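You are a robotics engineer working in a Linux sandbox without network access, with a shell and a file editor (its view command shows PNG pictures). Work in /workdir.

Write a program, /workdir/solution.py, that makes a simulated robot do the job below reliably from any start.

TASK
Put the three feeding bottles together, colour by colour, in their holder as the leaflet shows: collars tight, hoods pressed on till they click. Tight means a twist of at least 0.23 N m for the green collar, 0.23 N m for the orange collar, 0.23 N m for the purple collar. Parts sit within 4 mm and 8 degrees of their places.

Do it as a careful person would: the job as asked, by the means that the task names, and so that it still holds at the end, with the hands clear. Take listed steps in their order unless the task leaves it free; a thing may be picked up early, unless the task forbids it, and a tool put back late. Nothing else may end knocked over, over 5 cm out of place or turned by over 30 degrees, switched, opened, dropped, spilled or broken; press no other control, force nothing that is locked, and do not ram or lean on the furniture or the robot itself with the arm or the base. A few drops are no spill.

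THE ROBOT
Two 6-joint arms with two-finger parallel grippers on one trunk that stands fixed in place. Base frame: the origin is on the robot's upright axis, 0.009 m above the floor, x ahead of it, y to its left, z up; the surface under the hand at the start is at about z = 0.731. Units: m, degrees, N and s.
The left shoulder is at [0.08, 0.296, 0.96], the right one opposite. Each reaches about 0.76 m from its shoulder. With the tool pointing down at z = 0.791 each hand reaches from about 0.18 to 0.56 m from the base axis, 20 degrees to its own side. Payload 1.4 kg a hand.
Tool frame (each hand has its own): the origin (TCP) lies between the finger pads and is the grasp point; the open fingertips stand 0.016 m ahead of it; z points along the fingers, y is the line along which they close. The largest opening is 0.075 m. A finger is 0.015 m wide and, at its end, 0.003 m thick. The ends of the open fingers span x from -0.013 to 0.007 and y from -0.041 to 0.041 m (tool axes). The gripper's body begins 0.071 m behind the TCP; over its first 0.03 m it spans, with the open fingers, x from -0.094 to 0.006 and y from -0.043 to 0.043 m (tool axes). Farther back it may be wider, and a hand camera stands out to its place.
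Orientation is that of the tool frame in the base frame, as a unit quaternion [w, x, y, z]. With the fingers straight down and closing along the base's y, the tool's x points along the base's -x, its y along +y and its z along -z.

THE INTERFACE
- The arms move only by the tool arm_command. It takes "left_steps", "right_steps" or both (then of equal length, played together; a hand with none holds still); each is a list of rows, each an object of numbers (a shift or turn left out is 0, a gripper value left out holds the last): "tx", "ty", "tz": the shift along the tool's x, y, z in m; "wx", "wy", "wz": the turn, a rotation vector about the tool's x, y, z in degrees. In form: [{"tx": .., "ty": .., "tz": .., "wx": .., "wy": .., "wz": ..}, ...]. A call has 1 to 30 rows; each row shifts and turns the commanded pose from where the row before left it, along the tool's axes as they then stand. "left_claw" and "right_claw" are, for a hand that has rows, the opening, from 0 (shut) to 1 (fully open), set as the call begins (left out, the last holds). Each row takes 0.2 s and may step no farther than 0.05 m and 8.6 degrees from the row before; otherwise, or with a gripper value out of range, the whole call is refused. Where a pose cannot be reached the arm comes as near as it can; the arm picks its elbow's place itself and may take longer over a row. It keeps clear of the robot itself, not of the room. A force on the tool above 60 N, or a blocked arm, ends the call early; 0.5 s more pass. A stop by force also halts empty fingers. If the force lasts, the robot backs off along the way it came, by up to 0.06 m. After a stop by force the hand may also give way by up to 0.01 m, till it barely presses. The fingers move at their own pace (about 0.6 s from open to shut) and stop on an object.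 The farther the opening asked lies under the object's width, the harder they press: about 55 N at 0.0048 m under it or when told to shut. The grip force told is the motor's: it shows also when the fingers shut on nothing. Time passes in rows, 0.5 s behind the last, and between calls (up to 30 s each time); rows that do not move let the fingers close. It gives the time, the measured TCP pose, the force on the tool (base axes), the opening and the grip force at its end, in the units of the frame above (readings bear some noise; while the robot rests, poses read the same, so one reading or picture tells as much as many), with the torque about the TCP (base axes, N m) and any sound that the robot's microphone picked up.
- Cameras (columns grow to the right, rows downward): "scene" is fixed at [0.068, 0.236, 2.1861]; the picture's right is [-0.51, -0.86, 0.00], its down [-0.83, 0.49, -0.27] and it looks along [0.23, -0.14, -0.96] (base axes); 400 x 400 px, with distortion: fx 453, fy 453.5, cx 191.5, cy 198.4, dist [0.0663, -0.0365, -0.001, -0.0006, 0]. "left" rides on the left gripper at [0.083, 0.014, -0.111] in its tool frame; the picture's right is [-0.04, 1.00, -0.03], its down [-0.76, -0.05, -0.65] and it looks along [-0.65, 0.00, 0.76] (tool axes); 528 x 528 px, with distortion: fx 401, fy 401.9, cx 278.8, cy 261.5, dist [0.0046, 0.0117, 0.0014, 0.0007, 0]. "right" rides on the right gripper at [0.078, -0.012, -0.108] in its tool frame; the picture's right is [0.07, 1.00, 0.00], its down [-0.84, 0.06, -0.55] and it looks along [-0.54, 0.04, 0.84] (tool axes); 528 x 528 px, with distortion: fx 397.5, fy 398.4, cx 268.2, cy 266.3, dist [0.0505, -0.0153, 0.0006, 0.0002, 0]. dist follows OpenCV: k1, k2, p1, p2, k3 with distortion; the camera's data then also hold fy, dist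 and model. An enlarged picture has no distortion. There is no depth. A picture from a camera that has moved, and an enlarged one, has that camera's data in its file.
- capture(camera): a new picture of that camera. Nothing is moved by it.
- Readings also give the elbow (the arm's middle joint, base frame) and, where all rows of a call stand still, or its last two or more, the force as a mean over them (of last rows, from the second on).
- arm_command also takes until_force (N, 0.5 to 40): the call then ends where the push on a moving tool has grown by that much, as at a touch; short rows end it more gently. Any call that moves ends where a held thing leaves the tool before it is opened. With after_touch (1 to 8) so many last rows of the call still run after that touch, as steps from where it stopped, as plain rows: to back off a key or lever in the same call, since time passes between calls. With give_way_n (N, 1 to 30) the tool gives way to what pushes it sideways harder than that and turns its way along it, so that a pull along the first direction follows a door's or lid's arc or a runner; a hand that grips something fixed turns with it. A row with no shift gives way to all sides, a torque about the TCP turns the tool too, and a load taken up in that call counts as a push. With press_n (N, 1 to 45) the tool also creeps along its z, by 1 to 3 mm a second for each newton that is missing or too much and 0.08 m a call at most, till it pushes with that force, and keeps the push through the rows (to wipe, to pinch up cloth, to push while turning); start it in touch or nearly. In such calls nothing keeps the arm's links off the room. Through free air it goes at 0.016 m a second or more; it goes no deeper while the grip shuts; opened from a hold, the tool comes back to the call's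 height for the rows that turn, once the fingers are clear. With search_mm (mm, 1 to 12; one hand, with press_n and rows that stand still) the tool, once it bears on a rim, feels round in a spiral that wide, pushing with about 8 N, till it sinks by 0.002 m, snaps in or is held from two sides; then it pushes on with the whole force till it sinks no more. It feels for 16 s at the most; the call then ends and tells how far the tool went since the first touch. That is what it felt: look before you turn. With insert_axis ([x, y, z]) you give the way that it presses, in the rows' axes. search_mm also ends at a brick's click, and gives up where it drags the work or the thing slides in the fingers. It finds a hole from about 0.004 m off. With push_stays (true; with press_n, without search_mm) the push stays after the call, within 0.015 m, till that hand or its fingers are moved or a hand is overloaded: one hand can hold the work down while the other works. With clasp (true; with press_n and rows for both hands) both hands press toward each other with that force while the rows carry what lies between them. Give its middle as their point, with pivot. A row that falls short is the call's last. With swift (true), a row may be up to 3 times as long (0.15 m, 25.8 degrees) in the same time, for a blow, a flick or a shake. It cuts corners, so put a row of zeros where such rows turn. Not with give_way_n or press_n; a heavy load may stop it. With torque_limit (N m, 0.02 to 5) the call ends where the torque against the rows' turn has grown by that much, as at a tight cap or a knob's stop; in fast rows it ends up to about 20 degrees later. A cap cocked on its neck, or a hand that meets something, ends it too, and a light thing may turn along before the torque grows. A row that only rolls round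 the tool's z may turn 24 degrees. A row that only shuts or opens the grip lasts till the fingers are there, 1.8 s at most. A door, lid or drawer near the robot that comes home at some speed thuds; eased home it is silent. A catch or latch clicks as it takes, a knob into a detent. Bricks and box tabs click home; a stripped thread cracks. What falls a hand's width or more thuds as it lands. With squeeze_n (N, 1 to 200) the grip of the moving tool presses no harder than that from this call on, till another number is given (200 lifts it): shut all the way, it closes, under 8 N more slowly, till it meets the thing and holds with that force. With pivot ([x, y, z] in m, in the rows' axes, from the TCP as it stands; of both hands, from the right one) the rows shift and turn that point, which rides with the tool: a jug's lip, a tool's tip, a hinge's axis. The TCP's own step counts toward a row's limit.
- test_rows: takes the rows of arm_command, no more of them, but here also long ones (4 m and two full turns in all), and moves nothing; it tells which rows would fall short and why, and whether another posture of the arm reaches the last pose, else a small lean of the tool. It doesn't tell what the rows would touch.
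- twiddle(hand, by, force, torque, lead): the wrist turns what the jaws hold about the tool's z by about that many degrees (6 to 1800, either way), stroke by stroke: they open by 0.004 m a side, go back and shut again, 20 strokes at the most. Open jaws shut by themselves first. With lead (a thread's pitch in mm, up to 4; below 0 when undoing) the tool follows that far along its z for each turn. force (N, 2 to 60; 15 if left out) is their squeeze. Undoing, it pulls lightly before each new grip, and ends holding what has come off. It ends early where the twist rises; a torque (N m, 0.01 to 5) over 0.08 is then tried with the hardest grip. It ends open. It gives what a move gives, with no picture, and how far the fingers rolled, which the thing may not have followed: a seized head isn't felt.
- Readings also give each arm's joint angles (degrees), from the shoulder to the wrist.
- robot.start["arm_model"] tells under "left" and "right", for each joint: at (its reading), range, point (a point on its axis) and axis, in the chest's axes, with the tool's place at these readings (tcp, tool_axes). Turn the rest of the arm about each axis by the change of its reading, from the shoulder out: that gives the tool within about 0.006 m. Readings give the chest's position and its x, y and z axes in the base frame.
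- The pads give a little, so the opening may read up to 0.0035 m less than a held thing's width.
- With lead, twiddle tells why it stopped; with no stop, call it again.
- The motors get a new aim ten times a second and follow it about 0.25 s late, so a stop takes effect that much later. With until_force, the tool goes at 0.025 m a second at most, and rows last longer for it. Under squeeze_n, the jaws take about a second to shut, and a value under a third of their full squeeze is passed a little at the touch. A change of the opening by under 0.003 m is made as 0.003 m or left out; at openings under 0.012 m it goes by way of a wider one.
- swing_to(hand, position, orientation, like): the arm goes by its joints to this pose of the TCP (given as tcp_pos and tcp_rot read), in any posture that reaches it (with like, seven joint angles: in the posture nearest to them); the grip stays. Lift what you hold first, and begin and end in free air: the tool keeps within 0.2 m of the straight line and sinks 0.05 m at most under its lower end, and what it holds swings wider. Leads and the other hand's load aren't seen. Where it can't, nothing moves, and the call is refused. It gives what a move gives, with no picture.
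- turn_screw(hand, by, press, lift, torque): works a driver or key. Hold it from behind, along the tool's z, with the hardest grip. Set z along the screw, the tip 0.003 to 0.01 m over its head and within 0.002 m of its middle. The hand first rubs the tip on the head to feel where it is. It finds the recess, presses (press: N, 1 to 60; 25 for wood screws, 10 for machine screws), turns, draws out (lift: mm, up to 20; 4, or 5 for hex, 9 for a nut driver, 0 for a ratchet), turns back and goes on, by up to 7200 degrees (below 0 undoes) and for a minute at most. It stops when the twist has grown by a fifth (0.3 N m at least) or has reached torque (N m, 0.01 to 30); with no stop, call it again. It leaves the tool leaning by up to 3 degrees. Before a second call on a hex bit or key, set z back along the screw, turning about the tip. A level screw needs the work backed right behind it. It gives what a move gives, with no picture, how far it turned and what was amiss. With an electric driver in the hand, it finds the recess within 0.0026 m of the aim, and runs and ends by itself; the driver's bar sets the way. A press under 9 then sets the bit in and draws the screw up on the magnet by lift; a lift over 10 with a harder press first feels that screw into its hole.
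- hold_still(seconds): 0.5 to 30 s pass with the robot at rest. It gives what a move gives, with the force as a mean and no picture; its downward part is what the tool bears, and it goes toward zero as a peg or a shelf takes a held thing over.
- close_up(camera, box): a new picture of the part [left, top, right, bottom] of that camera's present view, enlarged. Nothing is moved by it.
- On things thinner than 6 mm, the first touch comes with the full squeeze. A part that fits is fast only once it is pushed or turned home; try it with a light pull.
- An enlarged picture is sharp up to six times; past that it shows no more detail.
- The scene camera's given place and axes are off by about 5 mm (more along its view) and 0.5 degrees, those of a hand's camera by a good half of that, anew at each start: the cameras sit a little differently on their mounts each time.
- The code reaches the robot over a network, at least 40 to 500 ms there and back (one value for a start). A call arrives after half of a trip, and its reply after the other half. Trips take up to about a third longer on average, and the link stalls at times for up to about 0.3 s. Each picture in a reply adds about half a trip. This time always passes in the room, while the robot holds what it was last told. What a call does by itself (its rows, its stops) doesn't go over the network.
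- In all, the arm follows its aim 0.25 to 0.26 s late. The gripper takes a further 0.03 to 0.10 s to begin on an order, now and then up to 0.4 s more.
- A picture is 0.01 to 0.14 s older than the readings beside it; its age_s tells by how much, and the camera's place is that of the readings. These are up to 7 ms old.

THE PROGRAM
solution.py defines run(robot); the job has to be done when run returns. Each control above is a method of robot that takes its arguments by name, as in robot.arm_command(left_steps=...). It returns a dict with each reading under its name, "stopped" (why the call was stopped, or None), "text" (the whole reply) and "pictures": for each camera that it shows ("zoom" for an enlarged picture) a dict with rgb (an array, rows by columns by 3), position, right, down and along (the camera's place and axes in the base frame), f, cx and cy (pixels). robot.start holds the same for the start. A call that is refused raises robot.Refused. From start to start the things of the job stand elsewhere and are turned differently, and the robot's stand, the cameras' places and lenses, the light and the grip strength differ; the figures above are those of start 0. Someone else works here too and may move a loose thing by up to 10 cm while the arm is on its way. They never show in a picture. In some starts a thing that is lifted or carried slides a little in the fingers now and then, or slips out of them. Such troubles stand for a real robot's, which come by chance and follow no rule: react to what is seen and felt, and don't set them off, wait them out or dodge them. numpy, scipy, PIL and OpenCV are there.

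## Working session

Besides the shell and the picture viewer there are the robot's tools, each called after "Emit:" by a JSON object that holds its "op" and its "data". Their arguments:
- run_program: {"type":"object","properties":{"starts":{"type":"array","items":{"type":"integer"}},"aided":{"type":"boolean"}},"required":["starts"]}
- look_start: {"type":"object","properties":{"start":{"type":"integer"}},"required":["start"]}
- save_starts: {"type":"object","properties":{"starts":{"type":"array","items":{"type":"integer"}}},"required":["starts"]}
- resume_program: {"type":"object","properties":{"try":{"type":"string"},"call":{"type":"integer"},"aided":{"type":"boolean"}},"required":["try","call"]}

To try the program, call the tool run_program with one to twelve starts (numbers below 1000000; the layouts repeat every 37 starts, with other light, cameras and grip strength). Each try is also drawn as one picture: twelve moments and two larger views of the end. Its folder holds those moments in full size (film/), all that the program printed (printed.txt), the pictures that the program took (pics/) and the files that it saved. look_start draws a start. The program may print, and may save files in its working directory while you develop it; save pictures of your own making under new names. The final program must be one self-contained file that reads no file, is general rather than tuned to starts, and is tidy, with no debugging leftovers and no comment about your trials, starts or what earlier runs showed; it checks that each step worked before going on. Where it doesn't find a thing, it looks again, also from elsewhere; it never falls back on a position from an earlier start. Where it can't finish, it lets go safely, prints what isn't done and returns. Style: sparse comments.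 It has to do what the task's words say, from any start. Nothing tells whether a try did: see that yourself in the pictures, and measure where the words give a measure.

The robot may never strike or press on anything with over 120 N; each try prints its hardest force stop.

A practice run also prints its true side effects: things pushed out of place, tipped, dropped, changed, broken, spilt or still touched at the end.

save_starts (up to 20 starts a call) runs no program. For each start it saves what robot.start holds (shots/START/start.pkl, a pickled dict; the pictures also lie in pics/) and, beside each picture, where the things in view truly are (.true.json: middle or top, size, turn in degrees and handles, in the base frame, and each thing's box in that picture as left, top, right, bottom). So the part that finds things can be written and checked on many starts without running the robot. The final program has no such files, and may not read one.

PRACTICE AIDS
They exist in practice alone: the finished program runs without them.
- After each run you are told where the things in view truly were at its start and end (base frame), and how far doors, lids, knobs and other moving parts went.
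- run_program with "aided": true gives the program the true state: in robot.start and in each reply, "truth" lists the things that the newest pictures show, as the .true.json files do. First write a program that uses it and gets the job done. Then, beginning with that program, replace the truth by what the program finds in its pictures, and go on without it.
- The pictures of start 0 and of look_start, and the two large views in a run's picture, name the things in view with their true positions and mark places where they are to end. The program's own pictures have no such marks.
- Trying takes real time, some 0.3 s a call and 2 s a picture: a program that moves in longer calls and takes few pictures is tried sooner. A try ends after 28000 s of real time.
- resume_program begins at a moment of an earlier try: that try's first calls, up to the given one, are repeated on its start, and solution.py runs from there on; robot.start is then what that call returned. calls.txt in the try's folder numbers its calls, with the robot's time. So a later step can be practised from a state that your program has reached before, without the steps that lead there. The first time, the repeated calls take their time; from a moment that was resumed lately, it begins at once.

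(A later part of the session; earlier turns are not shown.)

View /workdir/tmp/a.png

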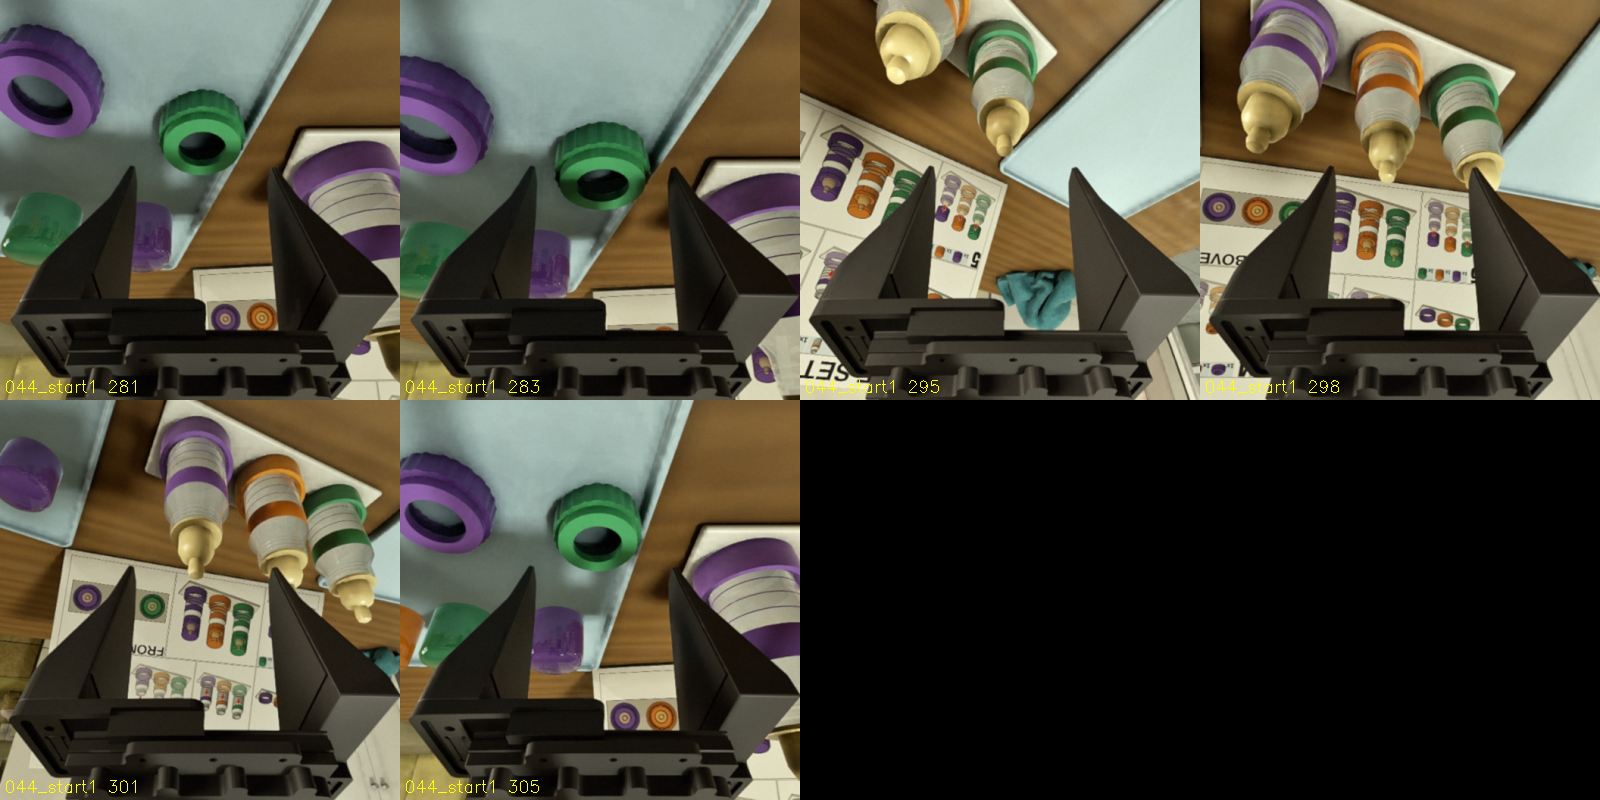

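```bash
cd /workdir; python3 - <<'EOF'
import json,numpy as np,pickle
G={}
for lay in range(37):
    L={(x['name'],round(x['centre'][1],2)):x for f in('scene','left','right') for x in json.load(open(f'/workdir/shots/{lay}/pics/000_{f}.true.json'))['things']}.values()
    for tr in [x for x in L if 'tray' in x['name']]:
        if lay<2: print(tr)
        a=np.radians(tr['yaw']); R=np.array([[np.cos(a),np.sin(a)],[-np.sin(a),np.cos(a)]])
        for x in L:
            k=x['name'].split()[-1]
            if k in (('collar','hood') if 'collar' in tr['name'] else ('bottle','nipple')):
                d=np.array(tr['size'][:2])/2-np.abs(R@(np.array(x['centre'][:2])-tr['centre'][:2]))-x['size'][0]/2
                G.setdefault(k,[]).append(d*1000)
for k,g in G.items():
    g=np.array(g); print(k,len(g),np.sort(g[:,0])[:22].round(0),np.sort(g[:,1])[:10].round(0))
st,n0,calls=pickle.load(open('runs/044_start0/calls.pkl','rb'))
for i in range(550,566):
    n,k,r=calls[i-1]; a='left' if 'left_steps' in k else 'right'
    print(i,a,{x[-5:]:(len(b) if isinstance(b,list) else round(b,2)) for x,b in k.items()},r[a+'_tcp_pos'],r[a+'_force'],r[a+'_gripper_width'],[(x['centre'],x['tilt'],x['yaw']) for x in r['truth'] if x['name'] in('purple collar','bottle holder')])
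EOF
W=150 ./T 044_start0 552 564 xx; ./L 044_start0 | grep wrench
```

```text
{'name': 'bottle tray', 'centre': [0.461, 0.395, 0.737], 'size': [0.268, 0.33, 0.013], 'yaw': -85.0, 'tilt': 0, 'foot_top_z': [0.731, 0.744]}
{'name': 'collar tray', 'centre': [0.476, -0.187, 0.737], 'size': [0.268, 0.33, 0.013], 'yaw': -88.0, 'tilt': 0, 'foot_top_z': [0.731, 0.744], 'box': [339, 156, 539, 405]}
{'name': 'collar tray', 'centre': [0.391, -0.479, 0.741], 'size': [0.256, 0.334, 0.012], 'yaw': -124.0, 'tilt': 0, 'foot_top_z': [0.735, 0.747], 'box': [-17, -11, 233, 318]}
{'name': 'bottle tray', 'centre': [0.547, 0.098, 0.741], 'size': [0.256, 0.334, 0.012], 'yaw': -105.0, 'tilt': 0, 'foot_top_z': [0.735, 0.747], 'box': [421, 147, 531, 356]}
bottle 104 [ 6.  8.  9. 14. 14. 16. 17. 18. 20. 20. 20. 21. 22. 23. 23. 24. 25. 25.
 25. 27. 27. 27.] [13. 14. 20. 21. 22. 24. 24. 24. 25. 25.]
nipple 104 [ 5. 12. 12. 15. 16. 18. 18. 19. 20. 20. 20. 22. 23. 24. 26. 27. 29. 29.
 31. 31. 32. 32.] [38. 40. 40. 40. 40. 40. 41. 42. 42. 43.]
collar 108 [ 4. 10. 10. 11. 11. 11. 12. 16. 17. 18. 18. 18. 18. 19. 20. 21. 22. 22.
 24. 24. 24. 24.] [47. 48. 48. 49. 50. 50. 53. 54. 54. 55.]
hood 108 [ 7.  7.  8.  9. 12. 12. 12. 14. 15. 15. 15. 16. 17. 17. 17. 19. 20. 22.
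 23. 23. 24. 24.] [44. 48. 51. 53. 53. 53. 53. 54. 54. 54.]
550 right {'steps': 4} [0.5124, 0.024, 0.8406] [-2.2, -1.6, 1.0] 0.0456 [([0.514, 0.095, 0.745], 0, -88.0), ([0.517, 0.019, 0.835], 1, 52.0)]
551 right {'steps': 13, 'swift': 1} [0.5128, 0.0246, 0.8434] [-0.8, -0.8, 0.5] 0.0456 [([0.514, 0.095, 0.745], 0, -88.0), ([0.517, 0.02, 0.838], 0, 51.0)]
552 right {'steps': 2, 'eze_n': 200, '_claw': 0.92} [0.5131, 0.0241, 0.8434] [0.0, -0.1, -0.2] 0.0686 [([0.514, 0.095, 0.745], 0, -88.0), ([0.516, 0.02, 0.835], 0, 51.0)]
553 right {'steps': 21, 'swift': 1} [0.5177, 0.0202, 0.846] [-2.3, -0.5, -0.6] 0.0686 [([0.514, 0.095, 0.745], 0, -88.0), ([0.517, 0.02, 0.835], 0, 51.0)]
554 right {'steps': 11, 'swift': 1} [0.5153, 0.0189, 0.8357] [-1.7, -1.1, -1.6] 0.0686 [([0.514, 0.095, 0.745], 0, -88.0), ([0.517, 0.02, 0.835], 0, 51.0)]
555 right {'steps': 11, 'swift': 1} [0.517, 0.0205, 0.8422] [-3.2, -2.2, -0.9] 0.0686 [([0.514, 0.095, 0.745], 0, -88.0), ([0.517, 0.02, 0.835], 0, 51.0)]
556 right {'steps': 2, 'eze_n': 200, '_claw': 0.0} [0.517, 0.0212, 0.8437] [-2.4, -2.6, 0.2] 0.046 [([0.514, 0.095, 0.745], 0, -88.0), ([0.517, 0.02, 0.836], 0, 51.0)]
557 right {'steps': 15} [0.5115, 0.0231, 0.838] [-3.6, -1.6, 14.5] 0.046 [([0.514, 0.095, 0.745], 0, -88.0), ([0.517, 0.019, 0.834], 1, -32.0)]
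558 right {'steps': 4} [0.5133, 0.0248, 0.8426] [-1.1, 0.5, 3.6] 0.046 [([0.514, 0.095, 0.745], 0, -88.0), ([0.518, 0.019, 0.834], 1, -33.0)]
559 right {'steps': 13, 'swift': 1} [0.5132, 0.0239, 0.8438] [1.4, 1.4, -0.6] 0.046 [([0.514, 0.095, 0.745], 0, -88.0), ([0.516, 0.02, 0.835], 0, -34.0)]
560 right {'steps': 2, 'eze_n': 200, '_claw': 0.92} [0.5131, 0.0241, 0.8437] [0.9, 0.7, -0.6] 0.069 [([0.514, 0.095, 0.745], 0, -88.0), ([0.516, 0.02, 0.834], 0, -34.0)]
561 right {'steps': 21, 'swift': 1} [0.5216, 0.0278, 0.8581] [-2.7, -1.7, 2.3] 0.069 [([0.514, 0.095, 0.745], 0, -88.0), ([0.507, 0.02, 0.836], 6, -31.0)]
562 right {'steps': 11, 'swift': 1} [0.5193, 0.0275, 0.8574] [-1.7, -0.5, 2.1] 0.069 [([0.514, 0.095, 0.745], 0, -88.0), ([0.505, 0.02, 0.836], 8, -30.0)]
563 right {'steps': 12, 'swift': 1} [0.5186, 0.0275, 0.8564] [-0.7, 0.3, 2.6] 0.069 [([0.514, 0.095, 0.745], 0, -88.0), ([0.504, 0.021, 0.836], 9, -29.0)]
564 right {'steps': 11, 'swift': 1} [0.5186, 0.0274, 0.8559] [-0.8, 0.4, 4.6] 0.069 [([0.514, 0.095, 0.745], 0, -88.0), ([0.504, 0.021, 0.836], 9, -29.0)]
565 right {'steps': 11, 'swift': 1} [0.5184, 0.0266, 0.856] [-0.5, -0.7, 3.8] 0.069 [([0.514, 0.095, 0.745], 0, -88.0), ([0.504, 0.021, 0.836], 9, -28.0)]
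[554 1344.5] settle [-1.34 -1.6 -3.85] [-0. 0.3 1.05 -0.45 -0.19 -0.04]
[555 1347.4] settle [0.386 0.068 0.021] [0.04 0.19 0.15 -0.06 -0.23 -0.14]
[556 1349.2] shut 0.0467 gap 0.001 F [-2.4 -2.6 0.2] M [0.01 0.01 0.] open 46.0 54.9
[557 1353.0] stroke err [-0.92 -1.48 -4.7] [-0.3 0.7 1.9] gap 0.092 F [-3.6 -1.6 14.5] M [-0.1 -0.15 0.07] open 46.0 55.0
[562 1367.1] settle [2.7 7.4 9.1] [0.12 -0.9 -0.55 -0.36 1.1 -0.34]
[563 1370.3] settle [2. 7.4 8.5] [0.22 -1.51 -0.01 -1. 1.31 -0.65]
[564 1373.3] settle [2. 7.3 8.2] [0.13 -1.32 -0.62 -0.73 2.08 -0.7]
[298 683.6] wrench left 60 -60 0.4685
[391 929.2] wrench left -5 -60 0.498
[524 1256.8] wrench right 50 -35 0.5548
[592 1432.3] wrench right 35 -30 0.5545
```

```bash
cd /workdir; cat > dev/mv.py <<'EOF'
# mv.py run from to names... : calls in which a thing moved by > 4 mm or tilted
import pickle,sys,numpy as np
st,n0,calls=pickle.load(open(f'/workdir/runs/{sys.argv[1]}/calls.pkl','rb')); last={}
for i,(n,k,r) in enumerate(calls,n0+1):
    if not isinstance(r,dict): continue
    out=[]
    for x in r.get('truth') or []:
        if any(w in x['name'] for w in sys.argv[4:]):
            v=np.r_[x['centre'],x['tilt']/2000]; key=x['name']
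            if 'nipple' in key:
                if any(np.linalg.norm(v-o)<.004 for o in last.setdefault(key,[])[-12:]): continue
                last[key].append(v)
            elif key in last and np.linalg.norm(v-last[key])<.004: continue
            else: last[key]=v
            out.append(f"{key[0]}{key.split()[-1][:3]} {v[0]*1000:.0f},{v[1]*1000:.0f},{v[2]*1000:.0f} t{x['tilt']}")
    if out and int(sys.argv[2])<=i<=int(sys.argv[3]):
        a='left' if 'left_steps' in k or k.get('hand',k.get('camera'))=='left' else 'right'
        print(i,n[:3],a[0],len(k.get(a+'_steps',[])),np.int32(np.array(r.get(a+'_tcp_pos',[]))*1000),r.get(a+'_force',''),r.get(a+'_gripper_width',''),' | '.join(out))
EOF
python3 dev/mv.py 044_start1 280 1100 hood "collar tray" | cut -c1-200; ./L 044_start1 | grep TROUBLE | head -13 | cut -c1-80
```

```text
287 arm r 2 [ 389 -362  756] [0.5, 1.1, 0.0] 0.056 ghoo 459,-519,763 t0 | ohoo 435,-579,763 t0 | phoo 494,-440,763 t0 | ctra 411,-483,741 t0
332 arm r 2 [ 384 -365  756] [-0.6, 0.7, 0.8] 0.0552 ghoo 459,-523,763 t0 | ohoo 435,-583,763 t0 | phoo 493,-444,763 t0 | ctra 410,-487,741 t0
334 arm r 14 [ 374 -358  792] [-1.4, -0.2, -3.3] 0.0552 ghoo 451,-514,779 t6 | ohoo 428,-575,773 t6 | phoo 483,-435,787 t6 | ctra 401,-477,762 t6
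336 arm r 21 [ 505 -120  953] [-0.1, -0.2, -1.9] 0.0556 ghoo 653,-219,924 t10 | ohoo 665,-282,917 t10 | phoo 640,-134,934 t10 | ctra 590,-213,912 t10
337 arm r 13 [ 511 -119  921] [0.2, -1.1, -2.0] 0.0552 ghoo 661,-213,895 t9 | ohoo 674,-276,890 t9 | phoo 645,-129,903 t9 | ctra 597,-209,883 t9
340 arm r 4 [ 479 -130  957] [-1.3, 0.7, -3.5] 0.0552 ghoo 637,-200,909 t17 | ohoo 659,-260,901 t17 | phoo 610,-119,919 t17 | ctra 573,-206,906 t17
342 arm l 3 [ 275  445 1022] [0.0, -0.4, -0.5] 0.0752 ghoo 634,-199,904 t18 | ohoo 657,-259,895 t18 | phoo 607,-118,915 t18 | ctra 570,-205,902 t18
343 arm r 3 [ 472 -130  956] [-3.0, -1.6, -3.6] 0.0556 ghoo 629,-197,899 t20 | ohoo 651,-257,888 t20 | phoo 601,-117,912 t20 | ctra 565,-204,898 t20
345 arm r 16 [ 262 -441 1012] [2.8, -1.1, -1.1] 0.0556 ghoo 661,-512,759 t0 | ohoo 622,-438,759 t180 | phoo 690,-329,762 t90 | ctra 256,-551,949 t24
347 arm l 23 [472 -64 932] [-3.1, 2.4, -1.0] 0.0752 ctra 256,-549,944 t26
350 arm l 5 [ 425 -150  928] [-2.1, 2.5, -0.3] 0.0752 ctra 256,-548,940 t27
353 arm l 5 [ 404 -165  932] [-1.2, 0.5, -0.9] 0.0752 ctra 256,-546,936 t28
357 arm l 26 [ 270  440 1022] [0.7, 0.6, 1.2] 0.0752 ctra 254,-540,926 t32
359 arm r 11 [ 384 -368  804] [-0.2, -0.7, -0.9] 0.0548 ohoo 645,-433,759 t180 | ctra 439,-481,771 t8
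360 arm r 13 [ 384 -369  780] [-1.2, 0.5, -1.1] 0.0544 ctra 442,-482,756 t5
361 arm r 14 [ 391 -368  771] [-0.7, 0.4, -1.2] 0.0544 ohoo 655,-435,759 t180 | ctra 450,-481,750 t2
366 arm r 11 [ 394 -366  771] [-0.9, 0.1, -3.2] 0.0544 ohoo 659,-435,759 t180 | ctra 454,-478,749 t2
370 arm r 7 [ 392 -367  761] [-2.0, -0.1, 0.0] 0.0544 ctra 454,-478,744 t1
396 arm r 2 [ 398 -368  762] [-0.8, -0.5, 3.2] 0.0504 ctra 434,-477,741 t0
605 arm r 2 [ 562 -515  759] [-2.3, 0.2, 0.9] 0.0568 ctra 431,-464,741 t0
629 arm r 2 [ 554 -518  756] [-0.4, -1.8, 2.1] 0.06 ctra 431,-454,741 t0
[173 347.2] TROUBLE the nipple isnt where it was
[288 569.4] TROUBLE the green collar wasnt gripped right
[310 610.9] TROUBLE the green collar wasnt gripped right
[341 666.6] TROUBLE the place for the green collar isnt where it was
[421 843.0] TROUBLE the orange collar isnt where it was
[463 922.0] TROUBLE the orange collar wasnt gripped right
[482 955.9] TROUBLE the orange collar has moved
[517 1031.6] TROUBLE the orange collar wasnt gripped right
[565 1133.8] TROUBLE the purple collar isnt where it was
[606 1214.6] TROUBLE the purple collar wasnt gripped right
[630 1263.1] TROUBLE the purple collar wasnt gripped right
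[1032 2185.2] TROUBLE the green hood isnt where it was
[1052 2205.3] TROUBLE the left arm cant get there with the green hood
```

```bash
cd /workdir; wc -l src/*.py; cat tmp/fork_out.txt | cut -c1-220 | tail -30; ps aux | grep -c toy
```

```text
  127 src/a_geometry.py
  321 src/b_vision.py
  313 src/c_world.py
  218 src/d_arm.py
  334 src/e_look.py
  609 src/f_job.py
 1922 total
10
```

```bash
cd /workdir; cat src/d_arm.py
```

```text
# ---------------------------------------------------------------- moving an arm

OPEN = 0.075
PAD = np.array([0.0, 0.0, 0.008])
STIFFNESS = np.array([80.0, 80, 80, 10, 10, 10])
SHAKE = np.array([0.7, 0.75, -1.2, 1.1, -1.1, -1.1]) * DEG
FADE = np.linspace(2.7, 1.4, 9)
SPARE = np.array([20, 5, 13, 1.5, 2.5, 2.5]) * DEG


class Arm:
    """Drives one arm along joint paths and keeps track of where it is aimed."""

    def __init__(self, robot, name):
        self.robot, self.name, self.side = robot, name, 1 if name == "left" else -1
        start = robot.start
        points = start["arm_model"][name]["point"]
        self.base = np.r_[points[0][:2], points[1][2]] + start["chest position"]
        self.note(start)
        self.cal = Calibration(self.base, inv(self.tcp(self.read)) @ camera_pose(start["pictures"][name]))
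        self.aim, self.sent = self.read, self.tcp(self.read)
        self.droop, self.play = np.array([0, 0.1, 0.1, 0.1, 0, 0]) * DEG, np.zeros(6)
        self.partner, self.load, self.clicked = None, None, False

    def tcp(self, q):
        return chain(self.base, q)[0]

    def note(self, reply):
        w, x, y, z = reply[self.name + "_tcp_rot"]
        self.read = inverse(self.base, pose(reply[self.name + "_tcp_pos"], Rotation.from_quat([x, y, z, w]).as_matrix()))
        self.opening = reply[self.name + "_gripper_width"]
        self.force, self.moment = np.array(reply[self.name + "_force"]), np.array(reply[self.name + "_moment"])
        self.reply = reply
        return reply

    @property
    def tool(self):
        return self.cal.tool(self.read + self.play)

    def aim_for(self, T, force=np.zeros(3), at=np.zeros(3)):
        """The joint aim at which the soft arm truly has the pose T while it exerts a force at a point."""
        q = self.cal.joints(T) - self.play
        wrench = np.r_[force, np.cross(at - T[:3, 3], force)]
        return q - self.droop + jacobian(self.base, q + self.cal.offsets(q)).T @ wrench / STIFFNESS

    def pressing(self, T, force, most=0.21):
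        """The aim for pressing down with the pads at T: as hard as asked, or as the soft joints allow."""
        at = T[:3, 3]
        lever = (at - chain(self.base, self.cal.joints(T))[1][3]) * [1, 1, 0]
        way = unit(lever) * np.clip(3 * (np.linalg.norm(lever) - 0.04), 0, 0.14) - UP
        give = np.linalg.norm((self.tcp(self.aim_for(T, force * way, at)) - self.tcp(self.aim_for(T)))[:3, 3])
        return self.aim_for(T, force * way * min(1, most / give), apply(T, PAD))

    def ramp(self, q, rows):
        return [self.aim + (q - self.aim) * (i + 1) / rows for i in range(rows)]

    def rows(self, path):
        """Rows for a path, rounded as the robot takes them, and the pose that they end in."""
        T, steps = self.sent, []
        for q in path:
            D = inv(T) @ self.tcp(q)
            steps.append(np.r_[D[:3, 3].round(4), (rotvec(D[:3, :3]) / DEG).round(2)])
            T = T @ pose(steps[-1][:3], rot(steps[-1][3:] * DEG))
        long = (np.linalg.norm(np.reshape(steps, (-1, 2, 3)), axis=2) > [0.049, 8.5]).any()
        rows = [dict(zip(("tx", "ty", "tz", "wx", "wy", "wz"), map(float, s))) for s in steps]
        return {self.name + "_steps": rows}, {"swift": True} if long else {}, T

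    def allowed(self, path):
        picks = np.unique(np.linspace(0, len(path) - 1, 30).round().astype(int))
        return "fall short" not in self.robot.test_rows(**self.rows([path[i] for i in picks])[0])["text"]

    def follow(self, path, opening=None, **options):
        if opening is not None:
            options[self.name + "_claw"] = float(np.clip(opening / OPEN, 0, 1))
        path = np.clip(path, LOW - SPARE, HIGH + SPARE)
        for i in range(0, len(path), 30):
            rows, pace, end = self.rows(path[i:i + 30])
            try:
                reply = self.partner.note(self.note(self.robot.arm_command(**rows, **pace, **options)))
            except self.robot.Refused as refusal:
                raise Trouble(f"a move was refused ({refusal})") from None
            self.aim, self.sent = path[i:i + 30][-1], end
            sounds = " ".join(line for line in reply["text"].split("\n") if line.startswith("heard"))
            self.clicked |= "snap" in sounds or "click" in sounds
            if reply["stopped"] or "out of reach" in reply["text"]:
                self.anchor()
                self.partner.anchor()
                if self.load and "left the tool" in reply["text"]:
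                    raise Trouble(f"the {self.load.thing} slipped out of the {self.name} hand")
                raise Trouble(f"the {self.name} arm was stopped ({reply['stopped'] or 'out of reach'})")
        return reply

    def anchor(self):
        """Makes the aim known again by setting it to where the arm is."""
        self.aim, self.sent = self.read, self.tcp(self.read)
        x, y, z, w = Rotation.from_matrix(self.sent[:3, :3]).as_quat()
        with suppress(self.robot.Refused):
            self.note(self.robot.swing_to(hand=self.name, position=self.sent[:3, 3].tolist(), orientation=[w, x, y, z]))

    def eased(self, a, b, pace=1.0):
        """A joint path from a to b that starts and ends gently."""
        twist = jacobian(self.base, (a + b) / 2) @ (b - a)
        need = max(np.linalg.norm(twist[:3]) / 0.03, np.linalg.norm(twist[3:]) / (5.3 * DEG), np.abs(b - a).max() / (8 * DEG))
        n = int(need / pace) + 2
        return [a + (b - a) * (1 - np.cos(np.pi * i / n)) / 2 for i in range(1, n + 1)]

    def travel(self, path, **options):
        self.play = self.play * np.exp(-(np.linalg.norm(path[-1] - self.aim) / (60 * DEG)) ** 2)
        self.follow(path, **options)

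    def friction(self, q):
        """About how far each joint's aim must lead before the joint follows."""
        return SHAKE + np.eye(6)[1] * abs(gravity_torque(self.base, q)[1]) * 0.09 * DEG

    def shaken(self, path):
        """Wiggles each joint along the path and fades out at its end, so that friction doesn't hold it aside."""
        size, sizes = self.friction(path[-1]), np.r_[[2.5] * len(path), FADE, 0]
        return [q + size * k * (-1) ** i for i, (q, k) in enumerate(zip(path + path[-1:] * 10, sizes))]

    def glide(self, T, step=0.004, **options):
        """Goes straight and exactly to the true pose T."""
        A = self.cal.tool(self.aim + self.droop + self.play)
        way, w = T[:3, 3] - A[:3, 3], rotvec(T[:3, :3] @ A[:3, :3].T)
        n = min(int(max(np.linalg.norm(way) / step, np.linalg.norm(w) / (2 * DEG))) + 1, 20)
        self.follow(self.shaken([self.aim_for(pose(A[:3, 3] + way * i / n, rot(w * i / n) @ A[:3, :3]))
                                 for i in range(1, n + 1)]), **options)

    def settle(self, T, tolerance=0.0012, tries=14, point=PAD, weights=np.diag([1, 1, 0.6])):
        """Comes to rest at T in free air, and learns how far the joints droop."""
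        for i in range(tries):
            if np.linalg.norm(weights @ (apply(self.tool, point) - apply(T, point))) < tolerance * (0.85 + 0.15 * i):
                break
            self.glide(T)
            self.droop = np.clip(0.7 * self.droop + 0.3 * (self.read - self.aim), -0.4 * DEG, 0.5 * DEG)
            log('settle', weights @ (apply(self.tool, point) - apply(T, point)) * 1000, (self.read - self.aim) / DEG)  #DEV

    def stoop(self, T, point, height):
        """Comes lightly down on T by the shoulder alone, while friction holds the other joints where they settled.

        Gives how far a point in the tool frame stays above its goal."""
        q, shoulder, goal = self.cal.joints(T), np.eye(6)[1] * DEG, apply(T, point)
        way = apply(self.cal.tool(q - shoulder), point) - apply(self.cal.tool(q), point)
        above = self.cal.tool(q - shoulder * height / way[2])
        self.glide(above)
        self.settle(above, 0.001, 10, point, np.eye(3) - np.outer(way / way[2] - 0.15 * UP, UP))
        was = apply(self.tool, point)
        for i, beyond in enumerate((-0.002, 0.0005, 0.001) + (0.0015,) * 5):
            now = apply(self.tool, point)
            left, skids, was = now[2] - goal[2], flat(now, was) > 0.0008 + was[2] - now[2], now
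            spare = (1.65 * self.friction(q) - self.aim + self.read)[1] / DEG
            if left < (0.001 if i < 3 else 0.002) or spare < 0.1 or skids and i > 2:
                break
            path = self.ramp(self.aim + shoulder * min((left + beyond) / way[2], spare + 0.2), int(left / 0.003) + 2)
            self.follow(path + path[-1:])
            log('stoop', (apply(self.tool, point) - goal) * 1000, (self.aim - self.read) / DEG, self.force)  #DEV
        return apply(self.tool, point)[2] - goal[2]

    def relax(self):
        self.follow(self.ramp(self.read - self.droop, 3))

    def jaws(self, opening, squeeze=200):
        self.follow([self.aim] * 2, opening, squeeze_n=squeeze)


# ---------------------------------------------------------------- keeping clear

FINGER_BALLS = np.array([(4, 13, 3), (-4, 13, 3), (4, 0, 6), (-15, 0, 6), (2, -18, 11), (-15, -18, 11),
                         (-33, -18, 11), (0, -36, 17), (-25, -36, 17), (-50, -36, 15), (-3, -55, 23),
                         (-30, -55, 23), (-58, -55, 23), (-85, -58, 22)]) / 1000
BODY_BALLS = np.array([(x, y, -85, 21) for x in (-10, -44, -78) for y in (-32, 0, 32)]
                      + [(-44, 0, -120, 36), (-44, 0, -166, 45), (15, 0, -118, 12), (38, 0, -118, 14),
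                         (60, 0, -118, 16), (88, 0, -115, 25)]) / 1000
BEAM = np.array([[-0.2, -0.435, 0.795], [0.168, 0.435, 0.853]])


def hand_balls(opening):
    x, z, thick = FINGER_BALLS.T
    return np.vstack([np.c_[x, side * (opening + thick) / 2, z, thick / 2] for side in (1, -1)] + [BODY_BALLS])


def arm_balls(base, q):
    """Balls round the forearm and wrist for one or many postures."""
    yaw, upper, fore, wrist = np.moveaxis(np.cumsum((q - ZERO)[..., :4] * [0, 1, 1, 1], -1) + q[..., :1] * [1, 0, 0, 0], -1, 0)

    def link(x, z, pitch):
        r = x * np.cos(pitch) + z * np.sin(pitch)
        return np.stack([r * np.cos(yaw), r * np.sin(yaw), z * np.cos(pitch) - x * np.sin(pitch), 0 * r], -1)

    elbow = np.r_[base, 0.045] + link(LINKS[1, 0], 0, 0 * yaw) + link(0, LINKS[2, 2], upper)
    reach = link(LINKS[3, 0], LINKS[3, 2], fore)
    return np.stack([elbow + reach * k / 4 for k in range(5)] + [elbow + reach + link(0.06, -0.074, wrist)], -2)


def box_gap(X, low, high):
    d = np.maximum(low - X, X - high)
    return np.linalg.norm(np.maximum(d, 0), axis=-1) + np.minimum(d.max(-1), 0)


def leaflet_gap(world, X):
    """How far points are from the space behind the holder in which the leaflet stands."""
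    if world.bench is None:
        return 1.0
    ahead, aside, up = np.moveaxis(apply(inv(world.bench), X), -1, 0)
    return np.max([(0.13 + 0.5 * up - ahead) * 0.9, np.abs(aside) - 0.25, up - 0.28], 0)


def gaps(world, balls, ignore=()):
    """How far each ball (x, y, z, radius) is from the trays, the things and the leaflet."""
    X, s = balls[..., :3], world.scale
    gap = X[..., 2] - world.height(TRAY) - np.where(balls[..., 3] > 0.006, 0.012, -0.008)
    for t in world.things:
        if t not in ignore:
            x = apply(inv(t.T), X)
            rz = np.stack([np.hypot(x[..., 0], x[..., 1]), x[..., 2]], -1)
            gap = np.minimum(gap, box_gap(rz, [-1, 0], [t.shape.radius * s, t.shape.height * s]))
    return np.minimum(gap, leaflet_gap(world, X)) - balls[..., 3]
```

```bash
cd /workdir; sed -n 1,330p src/f_job.py
```

```text
# ---------------------------------------------------------------- handling

# Where and how hard a part is gripped, the height of its seat, the way down to it, and how proud it may stand there.
Handling = namedtuple("Handling", "height width squeeze seat way proud")
HOW = {"bottle": Handling(0.0935, 0.0382, 35, 0.0, 0.032, 0.006),
       "nipple": Handling(0.0205, 0.0256, 8, 0.096, 0.016, 0.0022),
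       "collar": Handling(0.0105, 0.0484, 200, 0.0935, 0.054, 0.004),
       "hood": Handling(0.025, 0.0481, 200, 0.1024, 0.045, 0.0023),
       CLOSED: Handling(0.0975, 0.0484, 200, 0.0, 0.032, 0.006)}
SCREWED_DOWN, PITCH, THREAD = 0.088, 0.004, 570
TIGHT = 0.23


def pinch(tilt, height=0.0):
    """The pose in the tool frame of something upright that is gripped at a height, the fingers leaning by tilt."""
    return inv(pose(UP * height, attitude(0, tilt * DEG)) @ pose(-PAD))


def centred(T):
    """A held thing's pose, brought into the plane midway between the fingers."""
    return pose(T[:3, 3] * [1, 0, 1], rot(swing(T[:3, 2], unit(T[:3, 2] * [1, 0, 1]))) @ T[:3, :3])


class Handler(Cell):
    """Takes parts up and puts them down."""

    def grip(self, thing, tilt):
        return pinch(tilt, HOW[thing.kind].height * self.world.scale)

    def gape(self, thing):
        return min(OPEN, HOW[thing.kind].width * self.world.scale + 0.022)

    def stances(self, arm, thing, held, p, hover, turns):
        """Tool poses that have a held thing upright at p, with their joints' room and their clearance."""
        bearing = np.arctan2(*(p - arm.base)[1::-1])
        lead = np.arctan2(*inv(held)[1::-1, 1]) - np.pi / 2
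        T = np.array([pose(p, rot(UP * (bearing + a * DEG - lead))) @ inv(held) for a in turns])
        above = np.array([pose(UP * h) @ T for h in (0, hover / 2, hover)])
        ignore = [t for t in self.world.things if t is thing or flat(t.p, p) < 0.022]
        return (T, slack(arm.cal.joints(above)).min(0) / DEG,
                self.clearance(arm, above, self.gape(thing), ignore).min(0))

    def stance(self, arm, thing, held, p, turns=np.arange(-100, 101, 10)):
        T, room, gap = self.stances(arm, thing, held, p, 0.06, turns)
        cost = (turns / 50) ** 2 + (np.maximum(14 - room, 0) / 5) ** 2 + (np.maximum(0.012 - gap, 0) / 0.003) ** 2
        cost[(room < 0) | (gap < -0.002)] = np.inf
        best = np.argmin(cost + self.whim(len(cost)))
        return cost[best], T[best]

    def plan(self, thing, start, end, per_metre=0):
        """The cost, arm and grip of the easiest way to take a thing from one place to another."""
        options = []
        for arm in self.arms:
            for tilt in range(-25, 56, 5):
                held = self.grip(thing, tilt)
                cost = (tilt / 20) ** 2 + self.stance(arm, thing, held, start)[0] + per_metre * flat(end, arm.base)
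                options.append((cost + (self.stance(arm, thing, held, end)[0] if cost < np.inf else 0), arm, held))
        return min(options, key=lambda o: o[0] + self.whim())

    def hover(self, arm, thing, held, p, height, **choice):
        """Goes over the place p, and gives the attitude in which the held thing would stand there."""
        cost, T = self.stance(arm, thing, held, p, **choice)
        log('hover', arm.name, thing, p, cost, arm.cal.joints(T) / DEG)  #DEV
        if cost == np.inf:
            raise Trouble(f"the {arm.name} arm can't get there with the {thing}")
        self.park(arm.partner)
        self.go(arm, pose(UP * (height + 0.02)) @ T, None if arm.load else self.gape(thing))
        arm.glide(pose(UP * height) @ T, 0.008)
        return (T @ held)[:3, :3]

    def rise(self, arm, height):
        arm.glide(pose(UP * height) @ arm.tool, 0.012)

    def shut(self, arm, thing):
        least, most = (-0.012, -0.0005) if thing.kind == "nipple" else (-0.004, 0.004)
        for _ in range(2):
            arm.jaws(0, HOW[thing.kind].squeeze)
            st(arm, f'shut {HOW[thing.kind].width * self.world.scale:.4f}')  #DEV
            if least < arm.opening - HOW[thing.kind].width * self.world.scale < most:
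                return
        raise Trouble(f"the {thing} wasn't gripped right")

    def take(self, arm, thing, T):
        """Goes down to the tool pose T, follows the thing by one more look, grips it and lifts it."""
        was = thing.p
        arm.glide(pose(UP * 0.008) @ T, 0.006, opening=self.gape(thing))
        self.look(arm)
        log('take', (thing.p - was) * 1000, (arm.tool - T)[:3, 3] * 1000)  #DEV
        if flat(thing.p, was) > 0.008:
            raise Trouble(f"the {thing} has moved")
        arm.settle(pose(thing.p - was) @ T)
        self.world.loosen([thing])
        self.shut(arm, thing)
        arm.load = Load(thing, centred(inv(arm.tool) @ thing.T))
        self.snap(arm); keep(self, arm, thing, arm.load.T)  #DEV
        self.world.remove(thing)
        for stack in self.stacks:
            if thing in stack:
                stack.remove(thing)
        self.rise(arm, 0.045)

    def pick(self, arm, thing, held):
        height = (thing.shape.height - HOW[thing.kind].height) * self.world.scale + 0.025
        R = self.hover(arm, thing, held, thing.p, height)
        self.look(arm)
        stack = next((s for s in self.stacks if thing in s), None)
        if not self.sight(arm, stack or [thing]):
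            if not stack:
                self.world.remove(thing)
            raise Trouble(f"the {thing} isn't where it was")
        self.take(arm, thing, pose(thing.p, R) @ inv(held))

    def regard_load(self, arm, view):
        """Sees how the thing now lies in the fingers."""
        thing, was, mount, s = arm.load.thing, arm.load.T, arm.cal.mount, self.world.scale
        keep(self, arm, thing, was)  #DEV
        soft = thing.kind == "nipple"
        picture = view.picture.squashed(mount[1, :3], np.clip(arm.opening / HOW[thing.kind].width / s, 0.75, 1) if soft else 1)

        def fitted(down, turn):
            T = inv(mount) @ turned(was, np.array([0, turn * DEG, 0]), PAD) @ pose(-UP * down)
            T[:3, 3] = np.linalg.solve(picture.warp, T[:3, 3]) / s
            match = picture.fit(thing.shape, None, T, lean=0.01 if soft else 0.05)
            return match.quality, mount @ pose(picture.warp @ match.T[:3, 3] * s, match.T[:3, :3])

        quality, T = fitted(0, 0)
        log('held', thing, quality, (T[:3, 3] - was[:3, 3]) * 1000, swing(was[:3, 2], T[:3, 2]) / DEG)  #DEV
        if quality < 0.65:
            best = max((fitted(down, turn) for down in np.arange(-0.003, 0.022, 0.002)
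                        for turn in ((0,) if soft else (0, -8, 8))), key=lambda f: f[0])
            quality, T = best if best[0] > quality + 0.12 else (quality, T)
            log('held search', best[0], (best[1][:3, 3] - was[:3, 3]) * 1000, swing(was[:3, 2], best[1][:3, 2]) / DEG)  #DEV
        if soft or thing.kind == "hood" and T[:3, 2] @ was[:3, 2] > np.cos(4 * DEG):
            # The size of a squashed or glossy thing tells little of its distance, so only the line of sight counts.
            middle, axis = apply(T, thing.shape.middle), was[:3, 2]
            normal = unit(np.cross([0, 1, 0], middle - mount[:3, 3]))
            off = normal @ (middle - apply(was, thing.shape.middle))
            slid = off / (normal @ axis)
            T = pose(axis * slid if slid < -0.0022 else normal * np.clip(off, -0.001, 0.001)) @ was
            log('held soft', off * 1000, slid * 1000)  #DEV
        if quality > (0.3 if soft else 0.45):
            arm.load = Load(thing, centred(T))

    def release(self, arm, thing, gape):
        """Opens the fingers, shakes them free of the thing, which may cling to one, and lifts them off."""
        arm.load = None
        arm.jaws(gape)
        T = arm.tool
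        for dip in (0.004, 0.007, 0.01) * (thing.level == HOLDER):
            arm.glide(pose(-UP * dip) @ T)
            view = self.snap(arm)
            quality = view.picture.find(thing.shape, thing.colour, view.seen(thing.T), 12, view.others(thing)).quality
            log('release', thing, quality)  #DEV
            if quality > 0.45:
                break
        height = thing.shape.height - HOW[thing.kind].height + (0.055 if thing.kind == "collar" else 0.025)
        arm.glide(pose(UP * height) @ T, 0.012)

    def spots(self):
        """Places on the bare table between the trays, as free as there are."""
        bench, z = self.world.bench[:3, :3], self.world.height(TABLE)
        places = [np.r_[(self.aisle + bench @ [ahead, aside, 0])[:2], z]
                  for ahead in (0, -0.025, -0.05) for aside in (0, -0.04, 0.04)]
        room = [min(flat(p, t.middle) for t in self.world.things) for p in places]
        return [p for p, r in zip(places, room) if r >= min(0.09, max(room))]

    def set_down(self, arm, p, level, held, **choice):
        thing = arm.load.thing
        T = pose(p, self.hover(arm, thing, held, p, 0.024, **choice)) @ inv(held)
        arm.stoop(T, held[:3, 3], 0.018)
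        arm.relax()
        self.world.put(thing, T @ arm.load.T, level)
        self.release(arm, thing, self.gape(thing))

    def put_away(self, arm):
        """Sets the load down on the table, or back on its tray."""
        self.regard_load(arm, self.snap(arm))
        thing, held = arm.load.thing, arm.load.T
        places = [(p, TABLE) for p in self.spots()] + [(thing.p, TRAY)] * (thing.level == TRAY)
        cost, p, level = min(((self.stance(arm, thing, held, p)[0], p, level) for p, level in places), key=lambda o: o[0])
        if cost < np.inf:
            self.set_down(arm, p, level, held)
        else:
            self.tip_up(arm)

    def stand_up(self, thing):
        """Takes a thing that leans or lies, with the fingers as nearly along its axis as can be, and tips it up."""
        point, axis, options = apply(thing.T, UP * HOW[thing.kind].height * self.world.scale), thing.R[:, 2], []
        for arm in self.arms:
            turns = np.arange(-104, 105, 4)
            headings = np.arctan2(*(point - arm.base)[1::-1]) + turns * DEG
            square = np.abs(np.cos(headings) * axis[1] - np.sin(headings) * axis[0]) < 0.08
            for tilt in range(-45, 46, 3):
                for turn in turns[square][::1 + square.sum() // 8]:
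                    cost, T = self.stance(arm, thing, pinch(tilt), point, np.array([turn]))
                    options.append((0.5 * cost + np.arccos(-T[:3, 2] @ axis) / DEG, arm, tilt, turn))
        _, arm, tilt, turn = min(options, key=lambda o: o[0])
        log('stand up', thing, axis, arm.name, tilt, turn, _)  #DEV
        R = self.hover(arm, thing, pinch(tilt), point, 0.05, turns=np.array([turn]))
        was = thing.p
        self.look(arm)
        try:
            self.take(arm, thing, pose(point + thing.p - was, R) @ inv(pinch(tilt)))
        finally:
            self.world.remove(thing)
        self.tip_up(arm)

    def tip_up(self, arm):
        """Sets the load down as upright as the wrist allows, or else lying sideways, where it is easier to take."""
        thing, H, s, options = arm.load.thing, arm.load.T, self.world.scale, []
        turns, p = np.array([-90, -75, 75, 90]), self.spots()[0]
        for tilt in range(-81, 82, 3):
            A = attitude(0, tilt * DEG)
            R = A @ H[:3, :3]
            held = pinch(tilt, thing.shape.depth(R) * s - A[2] @ (apply(H, thing.shape.middle * s) - PAD))
            for choice in ({"turns": turns}, {})[:1 + (R[2, 2] > 0.9)]:
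                cost = self.stance(arm, thing, held, p, **choice)[0]
                options.append((0.3 * cost + np.arccos(np.clip(R[2, 2], -1, 1)) / DEG, held, choice))
        _, held, choice = min(options, key=lambda o: o[0])
        log('tip up', _, np.arccos((inv(held) @ H)[2, 2]) / DEG)  #DEV
        try:
            self.set_down(arm, p, None, held, **choice)
        finally:
            self.world.remove(thing)
        self.hunt(thing)


# ---------------------------------------------------------------- the job

STEPS = ("its bottle isn't in the holder", "its nipple isn't on", "its collar isn't on", "its collar isn't tight",
         "its collar isn't screwed down", "its hood isn't on", "its hood hasn't clicked")


def stage(stack):
    top = stack[-1]
    return {"ring": 0, "bottle": 1, "nipple": 2, "collar": 4, CLOSED: 3 + 2 * top.fast, "hood": 6 + top.fast}[top.kind]


class Job(Handler):
    """Builds a stack of parts in each ring of the holder."""

    def seat(self, stack, thing):
        return stack[0].p + UP * HOW[thing.kind].seat * self.world.scale

    def wanted(self, stack):
        """The loose parts that could go on a stack next."""
        kind = {0: "bottle", 1: "nipple", 2: "collar", 5: "hood"}.get(stage(stack))
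        return [t for t in self.parts.get(kind, ()) if t.colour in ("cream", stack[0].colour)
                and not any(t in s for s in self.stacks)]

    def fetch(self, stack):
        """Takes up the next part for a stack; if one arm can't do it all, it first goes by way of the table."""
        thing = min(self.wanted(stack), key=lambda t: (flat(t.p, stack[0].p) > 0.04, flat(t.p, self.left.base)))
        for _ in range(3):
            if thing.R[2, 2] < 1:
                self.stand_up(thing)
        if thing.R[2, 2] < 1:
            raise Trouble(f"the {thing} can't be stood up")
        end = self.seat(stack, thing)
        cost, arm, held = self.plan(thing, thing.p, end)
        log('plan', thing, cost)  #DEV
        if cost > 9:
            ways = [(self.plan(thing, thing.p, p), self.plan(thing, p, end), p) for p in self.spots()]
            first, second, p = min(ways, key=lambda w: w[0][0] + w[1][0])
            log('relay', first[0], second[0], p)  #DEV
            if max(first[0], second[0]) + 3 < cost:
                _, arm, held = first
                self.pick(arm, thing, held)
                self.set_down(arm, p, TABLE, arm.load.T)
                self.look(arm)
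                cost, arm, held = self.plan(thing, thing.p, end)
        self.pick(arm, thing, held)
        return arm

    def misfit(self, view, thing):
        """How well a part is seen on its stack, and how far it is off sideways, in height and in lean."""
        others = view.others(thing)
        match = max((view.picture.fit(thing.shape, colour, view.seen(pose(UP * up) @ thing.T), others, 0.05)
                     for colour in (None, thing.colour) for up in (0, 0.003, -0.003)), key=lambda m: m.quality)
        T, eye = view.placed(match.T), view.camera[:3, 3]
        middle = apply(T, thing.shape.middle)
        sight = unit(middle - eye)
        aside, up, _ = np.linalg.solve(np.c_[unit(np.cross(UP, sight)), UP, sight], middle - thing.middle)
        log('misfit', thing, match.quality, match.shown, np.array([aside, up, _]) * 1000, swing(UP, T[:3, 2]) / DEG)  #DEV
        return match.quality, abs(aside), up, np.arccos(min(T[2, 2], 1))

    def sits(self, view, thing):
        """How much a view speaks for (above 0) or against a part's sitting right on its stack."""
        quality, aside, up, lean = self.misfit(view, thing)
        right = aside < 0.003 and abs(up) < (0.004 if thing.kind in ("collar", "hood") else 0.0025) and lean < 6 * DEG
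        return quality - 0.58 if right else -0.15

    def glances(self, stack):
        """Views of a stack from several sides."""
        for turn, tilt in ((0, 20), (40, 10), (-40, 10), (0, 0)):
            arm = self.viewer(stack[0].p)
            if self.visit(arm, (stack[:2][-1].middle + stack[-1].middle) / 2, 0.24, turn, tilt):
                yield self.look(arm)

    def add(self, stack, thing):
        self.world.mount(thing, stack[0], HOW[thing.kind].seat * self.world.scale)
        stack.append(thing)
        self.world.loosen([s[0] for s in self.stacks])

    def lay_in(self, arm, T):
        """Lays a nipple into a bottle's mouth without pushing it; tells whether it went in."""
        inside = arm.stoop(T, arm.load.T[:3, 3], 0.015) < HOW["nipple"].proud
        arm.relax()
        return inside

    def push_in(self, arm, T):
        """Works a part down into its place with a light push; tells whether it went in."""
        how, p = HOW[arm.load.thing.kind], (T @ arm.load.T)[:3, 3]
        above = pose(UP * how.way * self.world.scale) @ T
        arm.glide(above)
        arm.settle(above, 0.002, 2)
        arm.settle(pose(UP * min(0.022, how.way / 2)) @ T, tries=1)
        arm.glide(T, 0.002)
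        for size in (0, 0.002, 0.004):
            ring = [size * np.array([np.cos(a), np.sin(a), 0]) for a in np.arange(12 if size else 0) * 0.9]
            path = [arm.aim_for(pose(d) @ T, -4 * UP, p) for d in ring + [np.zeros(3)]]
            arm.follow(arm.shaken(arm.ramp(path[0], 3) + path[1:]))
            st(arm, f'push {size}', T)  #DEV
            if (arm.tool @ arm.load.T)[2, 3] < p[2] + how.proud:
                return True
        arm.relax()
        return False

    def hook_on(self, arm, T):
        """Hooks a tilted hood over the collar's edge and rights it, which centres it; tells whether it went on."""
```

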